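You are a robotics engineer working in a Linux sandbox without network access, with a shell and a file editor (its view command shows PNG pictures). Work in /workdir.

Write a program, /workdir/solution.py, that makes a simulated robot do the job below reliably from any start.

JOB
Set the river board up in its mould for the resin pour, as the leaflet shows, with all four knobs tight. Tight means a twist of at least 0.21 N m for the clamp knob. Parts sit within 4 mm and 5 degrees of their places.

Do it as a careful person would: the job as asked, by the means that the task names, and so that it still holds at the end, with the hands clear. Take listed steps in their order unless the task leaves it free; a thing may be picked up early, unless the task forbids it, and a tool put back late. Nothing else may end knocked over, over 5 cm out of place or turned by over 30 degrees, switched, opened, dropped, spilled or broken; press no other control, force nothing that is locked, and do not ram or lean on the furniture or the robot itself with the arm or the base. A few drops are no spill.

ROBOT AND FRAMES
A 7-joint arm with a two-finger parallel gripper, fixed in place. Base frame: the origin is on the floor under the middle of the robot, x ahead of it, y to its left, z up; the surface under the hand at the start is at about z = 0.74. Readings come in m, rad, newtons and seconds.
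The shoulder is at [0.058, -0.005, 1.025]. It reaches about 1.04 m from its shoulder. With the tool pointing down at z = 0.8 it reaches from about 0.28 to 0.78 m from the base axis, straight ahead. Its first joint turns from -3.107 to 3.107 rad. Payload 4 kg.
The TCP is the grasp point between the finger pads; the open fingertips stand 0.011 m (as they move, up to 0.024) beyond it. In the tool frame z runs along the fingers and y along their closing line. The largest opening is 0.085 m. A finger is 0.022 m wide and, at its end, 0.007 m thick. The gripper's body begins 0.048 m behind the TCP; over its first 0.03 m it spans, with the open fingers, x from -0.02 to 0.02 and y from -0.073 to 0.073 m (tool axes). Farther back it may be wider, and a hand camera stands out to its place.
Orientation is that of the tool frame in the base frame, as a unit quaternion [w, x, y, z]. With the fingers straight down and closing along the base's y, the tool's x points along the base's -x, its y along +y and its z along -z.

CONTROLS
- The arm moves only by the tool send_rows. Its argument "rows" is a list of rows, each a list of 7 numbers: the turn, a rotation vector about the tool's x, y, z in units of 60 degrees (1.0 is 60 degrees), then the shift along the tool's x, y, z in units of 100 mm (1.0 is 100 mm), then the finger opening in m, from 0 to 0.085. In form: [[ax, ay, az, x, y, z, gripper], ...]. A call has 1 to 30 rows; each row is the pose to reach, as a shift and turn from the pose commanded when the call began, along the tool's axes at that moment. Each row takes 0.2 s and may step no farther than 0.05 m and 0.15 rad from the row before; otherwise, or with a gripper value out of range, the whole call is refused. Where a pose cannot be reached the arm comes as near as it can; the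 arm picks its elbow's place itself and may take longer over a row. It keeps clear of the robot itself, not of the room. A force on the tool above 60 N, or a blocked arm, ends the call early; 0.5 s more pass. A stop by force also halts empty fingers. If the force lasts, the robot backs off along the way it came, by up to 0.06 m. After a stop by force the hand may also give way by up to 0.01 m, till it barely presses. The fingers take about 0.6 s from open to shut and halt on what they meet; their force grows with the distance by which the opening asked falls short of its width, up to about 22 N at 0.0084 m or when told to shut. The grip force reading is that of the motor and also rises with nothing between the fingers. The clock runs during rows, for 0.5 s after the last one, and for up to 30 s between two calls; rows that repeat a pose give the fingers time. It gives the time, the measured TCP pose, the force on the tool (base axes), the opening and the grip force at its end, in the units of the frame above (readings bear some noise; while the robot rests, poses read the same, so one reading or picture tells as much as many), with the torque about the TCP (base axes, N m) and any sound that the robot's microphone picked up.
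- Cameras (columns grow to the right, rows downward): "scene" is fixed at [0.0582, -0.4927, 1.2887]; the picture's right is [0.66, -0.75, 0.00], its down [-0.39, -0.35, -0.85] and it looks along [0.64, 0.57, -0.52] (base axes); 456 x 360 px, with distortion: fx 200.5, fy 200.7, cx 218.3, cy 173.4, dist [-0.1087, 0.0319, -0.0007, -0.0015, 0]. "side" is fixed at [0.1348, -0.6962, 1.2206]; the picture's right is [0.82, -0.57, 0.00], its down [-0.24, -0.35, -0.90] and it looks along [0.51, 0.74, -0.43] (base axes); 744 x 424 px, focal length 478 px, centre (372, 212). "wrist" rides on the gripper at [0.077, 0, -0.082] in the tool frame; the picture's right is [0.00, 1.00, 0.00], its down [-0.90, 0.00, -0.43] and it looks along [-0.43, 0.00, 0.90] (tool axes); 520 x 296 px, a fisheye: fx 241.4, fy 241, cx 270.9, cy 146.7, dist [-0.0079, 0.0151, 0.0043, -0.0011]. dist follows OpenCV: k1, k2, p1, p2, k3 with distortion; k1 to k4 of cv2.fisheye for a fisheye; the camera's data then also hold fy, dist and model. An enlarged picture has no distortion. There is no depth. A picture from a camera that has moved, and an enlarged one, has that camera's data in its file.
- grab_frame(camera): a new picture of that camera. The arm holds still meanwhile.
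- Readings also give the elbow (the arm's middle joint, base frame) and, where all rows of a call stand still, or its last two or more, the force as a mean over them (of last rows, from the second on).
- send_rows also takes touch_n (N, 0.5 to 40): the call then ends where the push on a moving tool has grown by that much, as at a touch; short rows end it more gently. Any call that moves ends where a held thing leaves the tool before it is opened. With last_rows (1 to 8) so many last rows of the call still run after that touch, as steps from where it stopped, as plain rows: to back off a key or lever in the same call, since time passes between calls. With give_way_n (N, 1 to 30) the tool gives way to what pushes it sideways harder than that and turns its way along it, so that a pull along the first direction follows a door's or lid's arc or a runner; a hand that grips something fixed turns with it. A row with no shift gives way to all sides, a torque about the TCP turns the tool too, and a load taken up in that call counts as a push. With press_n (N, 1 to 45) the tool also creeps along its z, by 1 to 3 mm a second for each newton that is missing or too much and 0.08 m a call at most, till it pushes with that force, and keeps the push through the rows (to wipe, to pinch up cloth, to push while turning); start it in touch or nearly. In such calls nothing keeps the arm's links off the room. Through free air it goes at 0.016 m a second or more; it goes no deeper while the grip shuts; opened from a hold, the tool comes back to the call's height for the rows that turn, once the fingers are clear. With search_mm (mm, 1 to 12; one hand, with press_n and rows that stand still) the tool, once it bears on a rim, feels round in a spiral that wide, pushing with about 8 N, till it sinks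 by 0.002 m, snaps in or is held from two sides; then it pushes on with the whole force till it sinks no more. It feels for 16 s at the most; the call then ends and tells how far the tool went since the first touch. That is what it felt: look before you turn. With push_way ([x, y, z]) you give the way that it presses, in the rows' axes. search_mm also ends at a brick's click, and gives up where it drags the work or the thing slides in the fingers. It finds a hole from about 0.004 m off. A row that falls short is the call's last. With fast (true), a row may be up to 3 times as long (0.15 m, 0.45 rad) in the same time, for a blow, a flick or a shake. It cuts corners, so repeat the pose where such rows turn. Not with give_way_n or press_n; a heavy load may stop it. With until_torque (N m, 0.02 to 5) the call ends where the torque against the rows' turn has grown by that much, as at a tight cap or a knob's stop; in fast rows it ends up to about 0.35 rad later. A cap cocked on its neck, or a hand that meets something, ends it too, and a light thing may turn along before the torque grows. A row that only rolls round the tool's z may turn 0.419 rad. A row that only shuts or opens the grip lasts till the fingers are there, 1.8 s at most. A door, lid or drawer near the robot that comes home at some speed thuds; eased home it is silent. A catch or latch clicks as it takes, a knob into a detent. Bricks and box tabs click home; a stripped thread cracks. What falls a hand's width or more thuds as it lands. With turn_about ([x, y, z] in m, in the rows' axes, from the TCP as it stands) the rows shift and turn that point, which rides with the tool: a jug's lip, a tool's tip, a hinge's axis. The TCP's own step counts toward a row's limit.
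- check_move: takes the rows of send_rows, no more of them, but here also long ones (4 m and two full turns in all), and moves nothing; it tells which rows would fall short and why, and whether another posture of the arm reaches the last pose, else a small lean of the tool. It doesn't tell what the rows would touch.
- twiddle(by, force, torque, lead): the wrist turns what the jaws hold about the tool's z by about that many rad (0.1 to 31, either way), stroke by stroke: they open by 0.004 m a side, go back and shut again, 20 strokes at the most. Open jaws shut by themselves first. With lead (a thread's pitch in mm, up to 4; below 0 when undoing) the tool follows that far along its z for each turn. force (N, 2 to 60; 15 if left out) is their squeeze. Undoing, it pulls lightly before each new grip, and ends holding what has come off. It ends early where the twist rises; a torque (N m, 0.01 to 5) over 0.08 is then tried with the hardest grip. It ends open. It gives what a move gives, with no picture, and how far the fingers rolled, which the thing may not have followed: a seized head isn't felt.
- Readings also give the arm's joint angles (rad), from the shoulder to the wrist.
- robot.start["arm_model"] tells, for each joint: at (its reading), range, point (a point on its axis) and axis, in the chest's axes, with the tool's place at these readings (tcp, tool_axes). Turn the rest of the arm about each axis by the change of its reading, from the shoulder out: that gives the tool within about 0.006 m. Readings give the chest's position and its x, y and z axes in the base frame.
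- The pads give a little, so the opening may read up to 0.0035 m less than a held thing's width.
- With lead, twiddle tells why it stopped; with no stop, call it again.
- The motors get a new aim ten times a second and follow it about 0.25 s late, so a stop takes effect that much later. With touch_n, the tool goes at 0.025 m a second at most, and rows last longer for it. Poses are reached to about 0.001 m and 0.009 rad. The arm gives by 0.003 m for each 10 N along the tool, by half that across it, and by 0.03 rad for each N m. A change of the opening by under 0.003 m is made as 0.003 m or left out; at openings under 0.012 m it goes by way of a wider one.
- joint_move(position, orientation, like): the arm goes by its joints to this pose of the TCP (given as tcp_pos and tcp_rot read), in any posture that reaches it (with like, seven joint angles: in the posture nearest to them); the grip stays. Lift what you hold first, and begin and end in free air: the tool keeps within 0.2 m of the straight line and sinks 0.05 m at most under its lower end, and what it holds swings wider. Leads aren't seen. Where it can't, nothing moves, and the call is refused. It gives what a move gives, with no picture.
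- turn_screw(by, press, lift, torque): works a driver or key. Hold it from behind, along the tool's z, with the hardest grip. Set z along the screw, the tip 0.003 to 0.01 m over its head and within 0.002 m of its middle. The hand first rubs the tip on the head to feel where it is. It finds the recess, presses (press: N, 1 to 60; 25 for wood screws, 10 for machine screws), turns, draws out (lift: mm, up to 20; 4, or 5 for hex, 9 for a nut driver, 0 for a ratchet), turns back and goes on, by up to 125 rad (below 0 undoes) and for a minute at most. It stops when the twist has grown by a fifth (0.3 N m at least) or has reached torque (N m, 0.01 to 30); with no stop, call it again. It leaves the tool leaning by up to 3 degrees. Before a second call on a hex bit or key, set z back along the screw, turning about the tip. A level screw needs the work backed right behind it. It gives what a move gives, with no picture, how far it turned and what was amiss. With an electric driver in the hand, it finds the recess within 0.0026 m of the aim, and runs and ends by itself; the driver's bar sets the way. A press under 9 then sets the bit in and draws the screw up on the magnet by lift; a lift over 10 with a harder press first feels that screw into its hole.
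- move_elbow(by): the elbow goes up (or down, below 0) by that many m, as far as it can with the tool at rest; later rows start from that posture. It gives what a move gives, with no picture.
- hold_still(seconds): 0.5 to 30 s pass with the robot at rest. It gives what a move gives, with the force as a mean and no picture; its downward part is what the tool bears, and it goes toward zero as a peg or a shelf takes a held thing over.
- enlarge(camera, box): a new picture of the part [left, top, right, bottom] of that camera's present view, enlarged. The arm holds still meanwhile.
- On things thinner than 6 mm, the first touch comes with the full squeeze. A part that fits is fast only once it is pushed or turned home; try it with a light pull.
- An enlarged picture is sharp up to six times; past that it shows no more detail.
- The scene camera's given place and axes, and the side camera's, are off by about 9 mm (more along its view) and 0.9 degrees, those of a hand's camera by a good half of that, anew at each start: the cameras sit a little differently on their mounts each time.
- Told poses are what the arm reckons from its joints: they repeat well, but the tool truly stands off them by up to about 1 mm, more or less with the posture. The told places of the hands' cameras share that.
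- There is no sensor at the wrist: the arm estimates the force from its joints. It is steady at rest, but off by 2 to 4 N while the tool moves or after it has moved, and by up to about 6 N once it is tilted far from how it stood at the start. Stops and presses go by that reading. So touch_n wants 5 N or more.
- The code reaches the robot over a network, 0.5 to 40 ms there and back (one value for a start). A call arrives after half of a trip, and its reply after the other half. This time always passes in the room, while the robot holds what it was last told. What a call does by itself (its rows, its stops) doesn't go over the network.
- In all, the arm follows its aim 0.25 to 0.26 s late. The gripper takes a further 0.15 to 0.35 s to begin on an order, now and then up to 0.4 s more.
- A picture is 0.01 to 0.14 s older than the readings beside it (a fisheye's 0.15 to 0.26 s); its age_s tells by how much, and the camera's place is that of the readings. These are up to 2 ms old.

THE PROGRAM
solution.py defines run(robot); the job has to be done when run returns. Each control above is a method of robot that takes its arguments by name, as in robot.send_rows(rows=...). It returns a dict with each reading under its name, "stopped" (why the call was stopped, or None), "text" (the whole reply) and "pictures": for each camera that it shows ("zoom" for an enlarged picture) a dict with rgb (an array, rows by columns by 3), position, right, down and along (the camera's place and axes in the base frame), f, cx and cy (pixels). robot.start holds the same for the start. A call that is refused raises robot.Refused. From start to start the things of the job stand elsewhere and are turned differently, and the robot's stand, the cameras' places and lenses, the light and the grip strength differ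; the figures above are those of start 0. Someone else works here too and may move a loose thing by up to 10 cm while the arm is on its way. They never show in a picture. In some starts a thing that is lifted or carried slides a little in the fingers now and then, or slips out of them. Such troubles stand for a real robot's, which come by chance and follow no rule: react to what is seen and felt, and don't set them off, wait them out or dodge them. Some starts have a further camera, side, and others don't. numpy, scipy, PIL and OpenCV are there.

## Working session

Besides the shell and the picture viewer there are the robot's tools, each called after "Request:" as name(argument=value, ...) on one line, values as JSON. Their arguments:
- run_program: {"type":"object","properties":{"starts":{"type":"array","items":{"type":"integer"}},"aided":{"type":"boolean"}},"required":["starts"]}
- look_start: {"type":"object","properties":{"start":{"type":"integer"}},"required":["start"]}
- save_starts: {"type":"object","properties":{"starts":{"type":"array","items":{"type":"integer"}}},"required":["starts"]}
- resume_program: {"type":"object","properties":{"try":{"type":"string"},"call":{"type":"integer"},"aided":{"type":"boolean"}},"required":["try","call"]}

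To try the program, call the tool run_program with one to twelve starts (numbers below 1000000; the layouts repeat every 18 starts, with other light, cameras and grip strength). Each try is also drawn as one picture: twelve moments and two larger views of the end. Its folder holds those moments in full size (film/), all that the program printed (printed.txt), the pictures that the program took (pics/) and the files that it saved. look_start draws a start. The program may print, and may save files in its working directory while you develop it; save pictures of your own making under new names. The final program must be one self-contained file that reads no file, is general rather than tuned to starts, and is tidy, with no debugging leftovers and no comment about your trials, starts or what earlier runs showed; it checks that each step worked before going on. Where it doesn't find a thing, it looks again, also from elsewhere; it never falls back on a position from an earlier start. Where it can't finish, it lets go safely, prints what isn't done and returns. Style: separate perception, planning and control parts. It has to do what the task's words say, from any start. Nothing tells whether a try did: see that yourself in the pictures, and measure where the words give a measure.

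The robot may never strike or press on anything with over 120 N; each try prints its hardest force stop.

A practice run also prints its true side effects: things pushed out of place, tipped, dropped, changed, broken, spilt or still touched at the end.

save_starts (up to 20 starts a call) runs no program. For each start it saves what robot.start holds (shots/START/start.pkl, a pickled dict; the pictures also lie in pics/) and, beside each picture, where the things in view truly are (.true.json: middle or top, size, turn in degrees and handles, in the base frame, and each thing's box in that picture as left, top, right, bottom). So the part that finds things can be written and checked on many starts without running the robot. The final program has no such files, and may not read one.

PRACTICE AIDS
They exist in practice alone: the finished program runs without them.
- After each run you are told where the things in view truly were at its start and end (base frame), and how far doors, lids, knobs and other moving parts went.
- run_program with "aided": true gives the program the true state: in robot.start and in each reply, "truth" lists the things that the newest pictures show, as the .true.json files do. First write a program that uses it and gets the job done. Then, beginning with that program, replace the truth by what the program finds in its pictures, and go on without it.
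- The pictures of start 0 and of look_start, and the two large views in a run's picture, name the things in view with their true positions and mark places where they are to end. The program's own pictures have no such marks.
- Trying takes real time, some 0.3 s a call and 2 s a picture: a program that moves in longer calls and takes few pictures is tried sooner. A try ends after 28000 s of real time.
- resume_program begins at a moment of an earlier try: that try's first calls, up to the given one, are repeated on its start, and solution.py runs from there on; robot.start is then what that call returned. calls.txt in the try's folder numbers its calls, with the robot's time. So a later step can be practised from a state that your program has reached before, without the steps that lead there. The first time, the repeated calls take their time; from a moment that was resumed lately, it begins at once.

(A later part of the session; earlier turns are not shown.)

View /workdir/tmp/m.png

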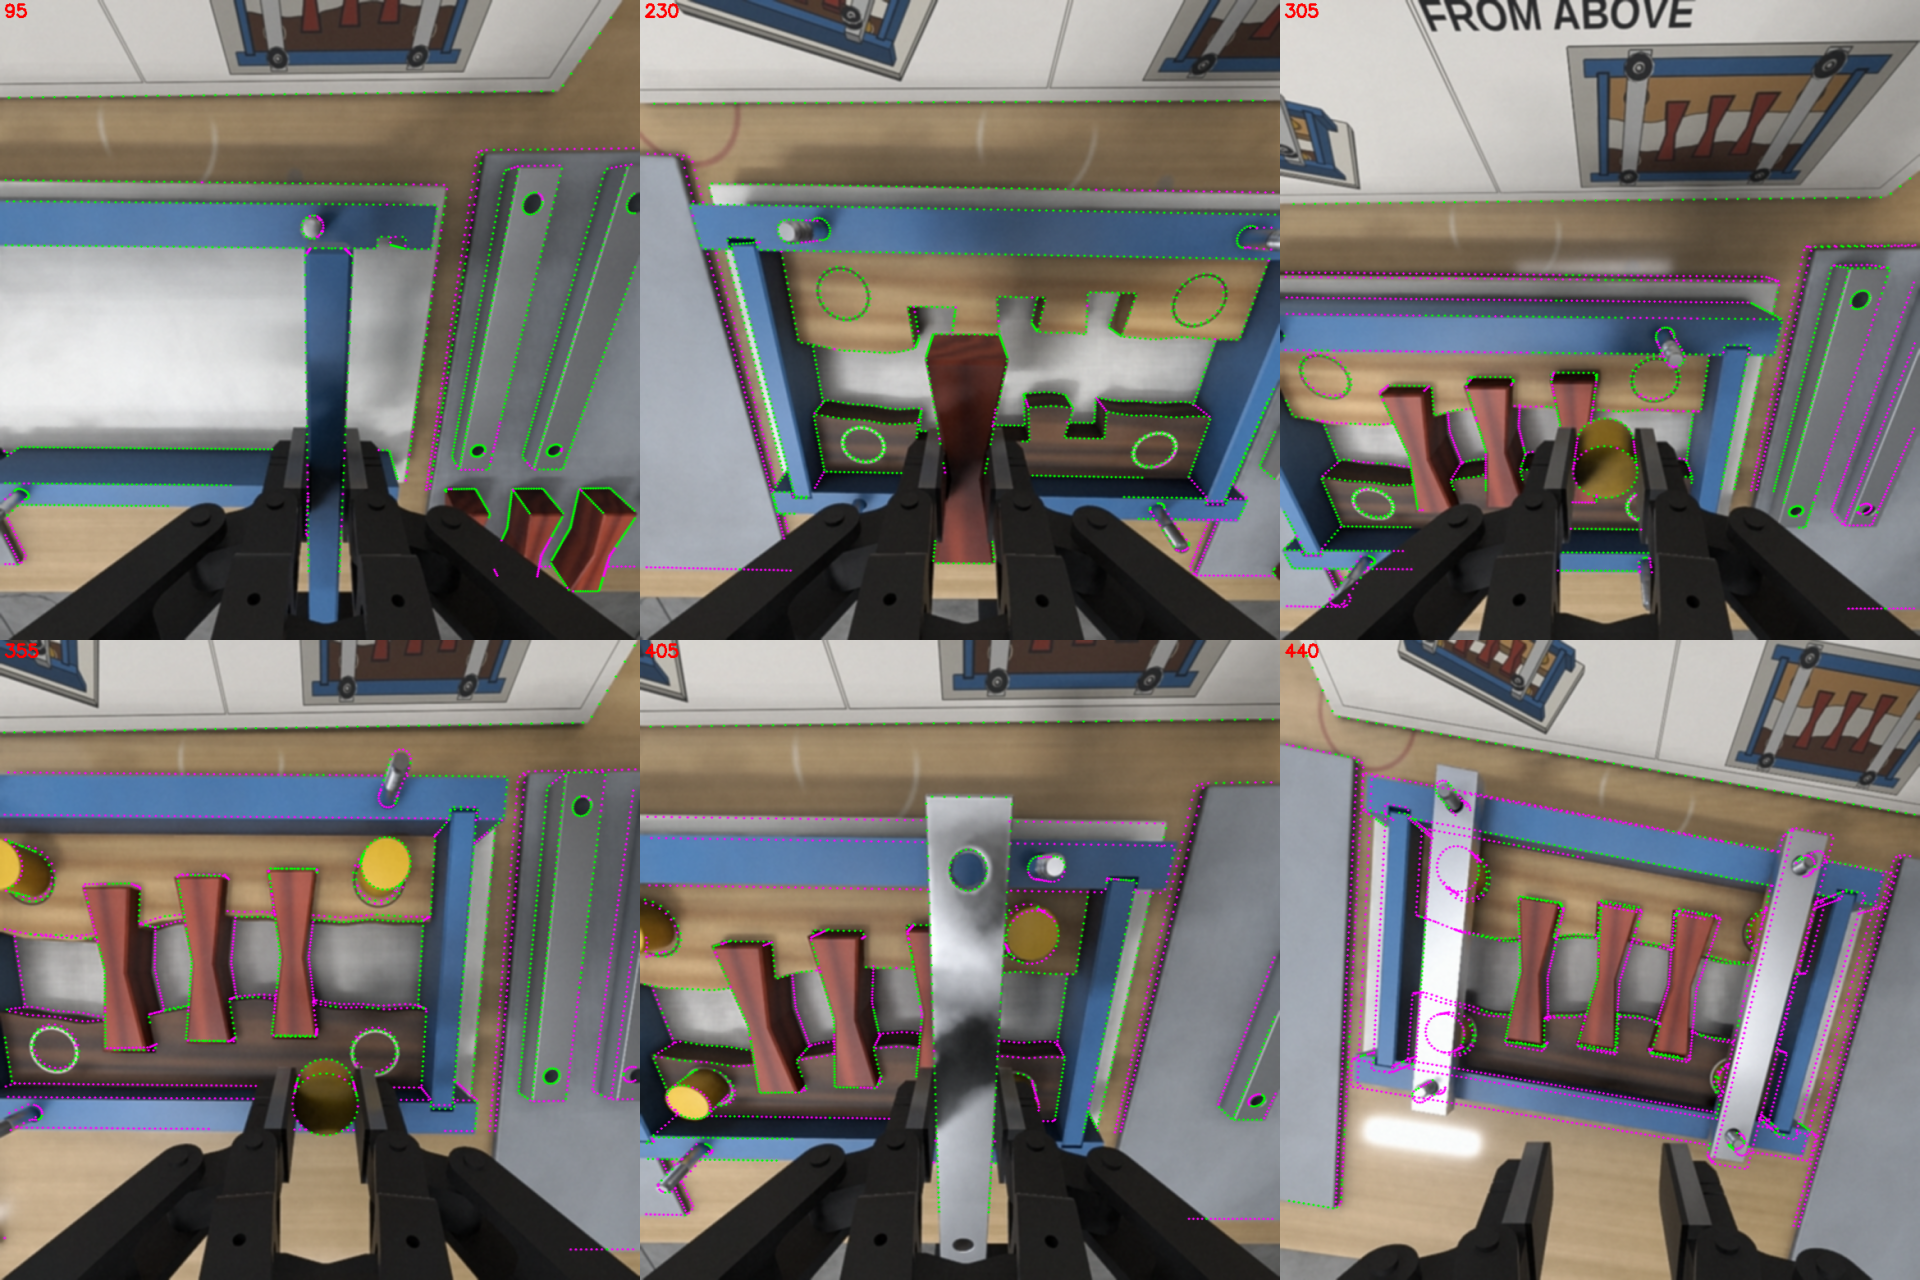

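```bash
cd /workdir && ls && wc -l src/* dev/*.py && cat src/1_geometry.py src/2_models.py
```

```text
dev
pics
runs
shots
solution.py
src
start0
tmp
   254 src/1_geometry.py
   135 src/2_models.py
   184 src/3_vision.py
   383 src/4_sight.py
   335 src/5_planning.py
   321 src/6_control.py
    96 src/7_job.py
    13 dev/an1.py
    49 dev/an2.py
    20 dev/an3.py
    17 dev/an4.py
    37 dev/an5.py
    16 dev/an6.py
    22 dev/an7.py
    15 dev/an8.py
     5 dev/build.py
     5 dev/ed.py
    92 dev/exp_head.py
    32 dev/exp_survey.py
    72 dev/hook.py
     8 dev/show.py
  1708 dev/sol.py
    18 dev/t1.py
    28 dev/t2.py
    22 dev/t3.py
    17 dev/t4.py
    29 dev/t5.py
    21 dev/t6.py
    20 dev/t7.py
    17 dev/t8.py
    28 dev/t9.py
    72 dev/util.py
  4091 total
"""Sets the river board up in its mould, as the leaflet shows, and tightens the four knobs.

The parts of this file:
  geometry    poses and solid shapes
  models      the kit, the place of each part in the mould, and the robot's hand
  perception  finds the shapes in the hand camera's pictures and measures their poses
  planning    postures, grasps and clear paths
  control     moves of the arm, picking and placing
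  job         the leaflet's steps, each checked before the next
"""
import functools
import itertools
from dataclasses import dataclass

import cv2
import numpy as np
from scipy import fft, ndimage, spatial
from scipy.spatial.transform import Rotation

# ======================================================================================
# Geometry
# ======================================================================================

MM = 0.001
DEG = np.pi / 180
X, Y, Z = np.eye(3)


def unit(v):
    return v / np.maximum(np.linalg.norm(v, axis=-1, keepdims=True), 1e-12)


def pose(turn=None, position=(0, 0, 0)):
    frame = np.eye(4)
    if turn is not None:
        frame[:3, :3] = turn
    frame[:3, 3] = position
    return frame


def shift(position):
    return pose(position=position)


def spin(rotation_vector, position=(0, 0, 0)):
    return pose(cv2.Rodrigues(np.array(rotation_vector, float))[0], position)


def frame_of(axes, position):
    """The pose with these x, y and z axes, which may be rounded."""
    return pose(Rotation.from_matrix(np.transpose(axes)).as_matrix(), position)


def rotation_vector(frame):
    return Rotation.from_matrix(frame[:3, :3]).as_rotvec()


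def inverse(frame):
    return pose(frame[:3, :3].T, -frame[:3, :3].T @ frame[:3, 3])


def carry(frame, points):
    return points @ frame[:3, :3].T + frame[:3, 3]


def nudge(frame, step, axes=np.eye(3)):
    """The frame shifted by step[:3] and turned about its own origin by step[3:], along these axes."""
    return pose(spin(axes @ step[3:])[:3, :3] @ frame[:3, :3], frame[:3, 3] + axes @ step[:3])


def apart(a, b):
    """Distance and angle between two poses."""
    return np.linalg.norm(a[:3, 3] - b[:3, 3]), np.linalg.norm(rotation_vector(inverse(a) @ b))


def blend(a, b, share):
    step = inverse(a) @ b
    return a @ spin(rotation_vector(step) * share, step[:3, 3] * share)


def align(source, target):
    """The shortest turn that takes one direction to another."""
    axis = np.cross(source, target)
    if np.linalg.norm(axis) < 1e-9:
        axis = np.cross(source, Y if abs(source[0]) > 0.9 else X)
    return spin(unit(axis) * np.arccos(np.clip(source @ target, -1, 1)))


def levelled(frame):
    return pose(align(frame[:3, 2], Z)[:3, :3] @ frame[:3, :3], frame[:3, 3])


def rectangle(length, width):
    return np.array([(-1, -1), (1, -1), (1, 1), (-1, 1)]) * (length / 2, width / 2)


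def circle(diameter, centre=(0, 0), sides=32):
    angles = np.arange(sides) * 2 * np.pi / sides
    return np.c_[np.cos(angles), np.sin(angles)] * diameter / 2 + centre


def spread(start, end, spacing):
    """Evenly spaced points between two points, without the ends."""
    count = max(1, round(np.linalg.norm(end - start) / spacing))
    return start + np.outer((np.arange(count) + 0.5) / count, end - start)


class Solid:
    """A counter-clockwise outline drawn out along z. Levels (inset, z), from the bottom up, give
    its height, steps and bevels. The measures are given in mm and kept in m."""

    def __init__(self, outline, levels):
        self.outline = np.array(outline, float) * MM
        self.insets, self.heights = np.array(levels, float).T * MM
        self.sides = np.roll(self.outline, -1, 0) - self.outline
        self.outward = unit(self.sides[:, ::-1] * (1, -1))
        low = np.r_[self.outline.min(0), self.heights[0]]
        high = np.r_[self.outline.max(0), self.heights[-1]]
        self.middle, self.half = (low + high) / 2, (high - low) / 2

    def ring(self, level):
        before = np.roll(self.outward, 1, 0)
        mitre = (before + self.outward) / (1 + (before * self.outward).sum(1, keepdims=True))
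        return np.c_[self.outline - self.insets[level] * mitre, np.full(len(mitre), self.heights[level])]

    def outline_distance(self, points):
        rel = points[:, None, :2] - self.outline
        along = np.clip((rel * self.sides).sum(2) / (self.sides ** 2).sum(1), 0, 1)
        gap = np.sqrt(((rel - along[..., None] * self.sides) ** 2).sum(2).min(1))
        spans = (rel[..., 1] < 0) != (np.roll(rel[..., 1], -1, 1) < 0)
        crossings = spans & ((rel * self.outward).sum(2) * self.sides[:, 1] < 0)
        return np.where(crossings.sum(1) % 2, -gap, gap)

    def distance(self, points, reach):
        """Signed distance of points from the solid; only a lower bound where it exceeds reach."""
        excess = np.abs(points - self.middle) - self.half
        distance = excess.max(1)
        near = distance < reach
        if near.any():
            across = self.outline_distance(points[near]) + np.interp(points[near, 2], self.heights, self.insets)
            along = excess[near, 2]
            distance[near] = np.where((across > 0) & (along > 0), np.hypot(across, along), np.maximum(across, along))
        return distance

    def blocks(self, eye, points):
        """Which of the points the solid hides from the eye."""
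        rays = points - eye
        rays[np.abs(rays) < 1e-9] = 1e-9
        bounds = (self.middle + np.array([[-1], [1]]) * self.half - eye)[:, None] / rays
        enter = np.maximum(bounds.min(0).max(1), 0)
        leave = np.minimum(bounds.max(0).min(1), 1)
        hidden = (leave - enter) * np.linalg.norm(rays, axis=1) > MM
        if hidden.any():
            shares = np.linspace(enter[hidden], leave[hidden], 9)[1:-1]
            depth = self.distance((eye + shares[..., None] * rays[hidden]).reshape(-1, 3), 0)
            hidden[hidden] = depth.reshape(shares.shape).min(0) < -0.3 * MM
        return hidden

    def normals(self):
        """The face normals, side by side, of the bottom, of each band between two levels and of the top."""
        bands = [unit(np.c_[self.outward * rise, np.full(len(self.outward), step)])
                 for step, rise in zip(np.diff(self.insets), np.diff(self.heights))]
        return [np.tile(-Z, (len(self.outline), 1)), *bands, np.tile(Z, (len(self.outline), 1))]

    def edges(self):
        """The convex edges: both ends and the normals of the two faces that meet there."""
        normals = self.normals()
        for level in range(len(self.heights)):
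            ring, below, above = self.ring(level), normals[level], normals[level + 1]
            if above[0, 2] > below[0, 2]:
                yield from zip(ring, np.roll(ring, -1, 0), below, above)
            if level and abs(below[0, 2]) < 0.1:
                for edge in zip(self.ring(level - 1), ring, np.roll(below, 1, 0), below):
                    if np.cross(edge[2], edge[3])[2] > 0:
                        yield edge

    def faces(self, spacing):
        """Points all over the surface, with their normals."""
        normals, last = self.normals(), len(self.heights) - 1
        for level in range(last):
            low, high = self.ring(level), self.ring(level + 1)
            for i, normal in enumerate(normals[level + 1]):
                j = (i + 1) % len(low)
                for start, end in zip(spread(low[i], high[i], spacing), spread(low[j], high[j], spacing)):
                    yield from ((point, normal) for point in spread(start, end, spacing))
        xs, ys = (spread(self.middle[[i]] - self.half[i], self.middle[[i]] + self.half[i], spacing) for i in (0, 1))
        grid = np.array(list(itertools.product(xs[:, 0], ys[:, 0])))
        for level, normal in ((0, -Z), (last, Z)):
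            inside = grid[self.outline_distance(grid) < -self.insets[level] - MM]
            yield from ((np.r_[point, self.heights[level]], normal) for point in inside)


def block(x, y, z):
    """A box, given by its range along each axis in mm."""
    return Solid(rectangle(x[1] - x[0], y[1] - y[0]) + (np.mean(x), np.mean(y)), [(0, z[0]), (0, z[1])])


def prism(outline, height, bevel=0):
    top = height / 2
    if not bevel:
        return Solid(outline, [(0, -top), (0, top)])
    return Solid(outline, [(bevel, -top), (0, bevel - top), (0, top - bevel), (bevel, top)])


class Shape:
    """Solids, and round marks (diameter, x, y, z in mm) such as holes on their top or bottom faces."""

    def __init__(self, solids, colour="any", marks=(), spacing=3):
        self.solids, self.colour = solids, colour
        edges = [edge for solid in solids for edge in solid.edges()]
        for diameter, x, y, z in marks:
            rim = np.c_[circle(diameter, (x, y), 24), np.full(24, z)] * MM
            edges += [(a, b, np.sign(z) * Z, np.sign(z) * Z) for a, b in zip(rim, np.roll(rim, -1, 0))]
        samples = np.array([(point, unit(end - start), first, second) for start, end, first, second in edges
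                            for point in spread(start, end, spacing * MM)])
        self.edge_points, self.edge_ways, self.edge_faces = samples[:, 0], samples[:, 1], samples[:, 2:]
        bend = (samples[:, 2] * samples[:, 3]).sum(1)
        self.is_mark = (samples[:, 2] == samples[:, 3]).all(1)
        self.is_sharp = (bend < 0.6) | self.is_mark
        faces = np.array([face for solid in solids for face in solid.faces(1.5 * spacing * MM)])
        self.face_points, self.face_normals = faces[:, 0], faces[:, 1]
        self.corners = np.vstack([solid.ring(level) for solid in solids for level in range(len(solid.heights))])
        self.cloud = np.vstack([self.face_points, self.edge_points[~self.is_mark], self.corners])
        self.size = np.ptp(self.corners, axis=0)
        self.radius = np.linalg.norm(self.corners, axis=1).max()


@dataclass(eq=False)
class Body:
    """A shape at a pose."""
    shape: Shape
    pose: np.ndarray

    @property
    def position(self):
        return self.pose[:3, 3]

    def moved(self, frame):
        return Body(self.shape, frame @ self.pose)

    def cloud(self):
        return carry(self.pose, self.shape.cloud)

    def corners(self):
        return carry(self.pose, self.shape.corners)

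    def distance(self, points, reach):
        local = carry(inverse(self.pose), points)
        return np.min([solid.distance(local, reach) for solid in self.shape.solids], axis=0)

    def blocks(self, eye, points):
        back = inverse(self.pose)
        eye, points = carry(back, eye), carry(back, points)
        return np.any([solid.blocks(eye, points) for solid in self.shape.solids], axis=0)


# ======================================================================================
# Models (measures in mm)
# ======================================================================================

TOLD_MOUNT = spin(90 * DEG * Z, (0.0769, 0, -0.0812)) @ spin(-25.5 * DEG * X)
MAX_OPENING = 0.085

FINGER_PAD = Shape([Solid([(-11, -37.5), (11, -37.5), (11, -5), (10.3, -2.5), (8.5, -0.7), (6, 0), (-6, 0),
                           (-8.5, -0.7), (-10.3, -2.5), (-11, -5)], [(0, -6.5), (0, 0)])], spacing=1.5)
FINGER_BACK = Shape([block((-8, 8), (6.5, 13), (-38, -7)), block((-14, 14), (2, 20), (-60, -38)),
                     block((-14, 14), (20, 35), (-60, -42))], spacing=20)
PALM = Shape([block((-20, 20), (-42, 42), (-100, -48)), block((-20, 20), (-75, 75), (-100, -55))], spacing=20)
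WRIST = Shape([block((-56, -30), (-18, 18), (-122, -80)), block((30, 99), (-25, 25), (-122, -81)),
               block((30, 78), (-46, 46), (-168, -133)), Solid(circle(84, sides=12), [(0, -350), (0, -94)])],
              spacing=20)
COLUMN = Shape([Solid(circle(150, sides=12), [(0, -300), (0, 60)])], spacing=12)     # the robot, about its shoulder


def fingertip(opening):
    """How far the fingertips stand beyond the TCP: the fingers swing on links of 57 mm."""
    return np.sqrt(0.0572 ** 2 - (opening / 2 - 0.005) ** 2) - 0.0328


def gripper(opening):
    """The gripper's bodies in the tool frame: two pads, two finger backs and the palm."""
    fingers = [spin(turn * Z) @ shift((0, opening / 2, fingertip(opening))) for turn in (0, np.pi)]
    return ([Body(FINGER_PAD, finger @ spin(90 * DEG * X)) for finger in fingers]
            + [Body(FINGER_BACK, finger) for finger in fingers] + [Body(PALM, np.eye(4))])


def hand(opening):
    return gripper(opening) + [Body(WRIST, np.eye(4))]


@dataclass(eq=False)
class Kind:
    """A kind of thing. Its length runs along x, and z points up when it stands as in the mould."""
    name: str
    shape: Shape
    count: int = 1
    same: tuple = (np.eye(4),)       # the turns that leave it as it was
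    rests: tuple = (Z,)              # the directions that may point up when it lies about
    holds: tuple = (0,)              # where along x it can be gripped
    is_round: bool = False


HALF_TURN = {name: spin(np.pi * axis) for name, axis in zip("xyz", (X, Y, Z))}
ANY_WAY_ROUND = (np.eye(4), *HALF_TURN.values())
ROUND = tuple(spin(angle * DEG * Z) for angle in range(0, 360, 15))

STUDS = [(x, y) for y in (79, -79) for x in (95, -95)]
NOTCHES = (-48, 0, 48)
PALE_NOTCH_FLOORS, DARK_NOTCH_FLOORS = (28, 22, 18.8), (21.5, 27.5, 30.7)
SLAB_BACK = 22.4


def slab(colour, side, bank, floors):
    """A slab whose straight edge lies on that side of x. Its bank (x, width) and the floors of
    its dovetail notches are measured from that edge."""
    xs, widths = np.array(bank, float).T
    outline = [(124, 0), (-124, 0)] + [point for point in bank if min(abs(point[0] - x) for x in NOTCHES) > 12]
    for x, floor in zip(NOTCHES, floors):
        left, right = np.interp((x - 10.5, x + 10.5), xs, widths)
        at = next(i for i, point in enumerate(outline) if i > 1 and point[0] > x)
        outline[at:at] = [(x - 13 + (left - floor) / 8, left), (x - 13, floor),
                          (x + 13, floor), (x + 13 - (right - floor) / 8, right)]
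    outline = [(x, side * (SLAB_BACK - width)) for x, width in outline][::side]
    rings = [(diameter, x, 0, 10) for diameter in (25.2, 28.6) for x in (-95, 95)]
    return Shape([prism(outline, 20)], colour, rings)


def holes(diameter, pitch, height):
    return [(diameter, x * pitch / 2, 0, z * height / 2) for x in (-1, 1) for z in (-1, 1)]


ALONG = (0, 20, -20, 40, -40, 60, -60)
BASE = Kind("base", Shape([block((-165, 165), (-100, 100), (-20, 0))]
                          + [Solid(circle(8, stud, 16), [(0, 0), (0, 70), (1, 71)]) for stud in STUDS],
                          "white", spacing=4), same=(np.eye(4), HALF_TURN["z"]))
TRAYS = [Kind("tray", Shape([prism(rectangle(330, width), 8)], "grey", spacing=4), same=ANY_WAY_ROUND)
         for width in (270, 260)]
LEAFLET = Kind("leaflet", Shape([prism(rectangle(420, 297), 4)], "white", spacing=6),
               rests=(np.array([0, np.cos(30 * DEG), np.sin(30 * DEG)]),))
LONG_WALL = Kind("long wall", Shape([prism([
    (-150, -9), (150, -9), (150, 9), (137.4, 9), (137.4, 4), (124.6, 4), (124.6, 9),
    (-124.6, 9), (-124.6, 4), (-137.4, 4), (-137.4, 9), (-150, 9)], 40)], "blue", holes(9, 190, 40)),
    2, (np.eye(4), HALF_TURN["y"]), (Z, Y, -Y), ALONG)
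SHORT_WALL = Kind("short wall", Shape([prism(rectangle(148.8, 12), 40, 1)], "blue"), 2, ANY_WAY_ROUND, (Z, Y), ALONG)
PALE_SLAB = Kind("pale slab", slab("pale", 1, [
    (-124, 49.4), (-117, 50.4), (-100, 53.8), (-86, 54.2), (-74, 54.8), (-66, 53.8), (-58, 51.6), (-37.5, 47.8),
    (-24, 44), (-10.5, 42.4), (10.5, 40.7), (20, 41.2), (30, 40.9), (37.5, 41.7), (58, 42.5), (76, 43.9),
    (93, 42.1), (109, 43.1), (124, 43.1)], PALE_NOTCH_FLOORS), rests=(Z, -Z, -Y, Y), holds=(24, -24))
DARK_SLAB = Kind("dark slab", slab("dark", -1, [
    (-124, 44.6), (-117, 43.8), (-107, 42), (-91, 41), (-82, 39.2), (-75, 38.4), (-66, 39.4), (-59, 39.7),
    (-37.5, 42.9), (-30, 44.9), (-20, 46.5), (-10.5, 49.7), (10, 52.3), (25, 53.8), (32, 53.2), (37.5, 52.2),
    (58.5, 50.6), (67, 49), (76, 48), (88, 48.4), (101, 47.2), (111, 48.1), (118, 48.5), (124, 47.7)],
    DARK_NOTCH_FLOORS), rests=(Z, -Z, Y, -Y), holds=(24, -24))
KEY = Kind("key", Shape([prism([(-44, -12.5), (0, -7), (44, -12.5), (44, 12.5), (0, 7), (-44, 12.5)], 30, 1)],
                        "red", spacing=2), 3, ANY_WAY_ROUND, (Z, Y), (0, 15, -15, 30, -30))
PAD = Kind("pad", Shape([prism(circle(24), 20)], "yellow", spacing=2), 4,
           ROUND + tuple(turn @ HALF_TURN["x"] for turn in ROUND), (Z, X), is_round=True)
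BAR = Kind("bar", Shape([prism(rectangle(192, 22), 16)], "steel", holes(10.4, 158, 16)),
           2, ANY_WAY_ROUND, (Z, Y), ALONG[:5])
KNOB = Kind("knob", Shape([Solid(circle(30), [(7, -13), (7, -7), (0, -7), (0, 7)])], "black",
                          [(9.5, 0, 0, 7), (8, 0, 0, -13)], spacing=2), 4, ROUND, (Z, X, -Z), is_round=True)
KIT = (LONG_WALL, PALE_SLAB, DARK_SLAB, BAR, SHORT_WALL, KEY, PAD, KNOB)


@dataclass(eq=False)
class Slot:
    """A part's place in the mould's frame."""
    kind: Kind
    pose: np.ndarray
    entry: float                     # how far above its place the part meets what guides it
    guides: tuple = ()               # the kinds of part that guide its ends
    slide: float = 0                 # how far along y it is pushed after it has been set down


def slot_at(kind, x, y, z, yaw, entry, guides=(), slide=0):
    return Slot(kind, spin(yaw * DEG * Z, np.array([x, y, z]) * MM), entry * MM, guides, slide * MM)


SLABS = (PALE_SLAB, DARK_SLAB)
STEPS = {
    "long walls": [slot_at(LONG_WALL, 0, 79, 20, 180, 71), slot_at(LONG_WALL, 0, -79, 20, 0, 71)],
    "short walls": [slot_at(SHORT_WALL, x, 0, 20, 90, 40, (LONG_WALL,)) for x in (131, -131)],
    "slabs": [slot_at(kind, 0, side * 47.2, 10, 0, 40, (SHORT_WALL,), side * 19) for kind, side in zip(SLABS, (1, -1))],
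    "keys": [slot_at(KEY, NOTCHES[i], (DARK_NOTCH_FLOORS[i] - PALE_NOTCH_FLOORS[i]) / 2, 15, 90, 20, SLABS)
             for i in (1, 0, 2)],
    "pads": [slot_at(PAD, x, y, 30, 0, 20, SLABS) for y in (47.2, -47.2) for x in (95, -95)],
    "bars": [slot_at(BAR, x, 0, 48, 90, 31) for x in (95, -95)],
    "knobs": [slot_at(KNOB, x, y, 69, 0, 15) for x, y in STUDS],
}
```

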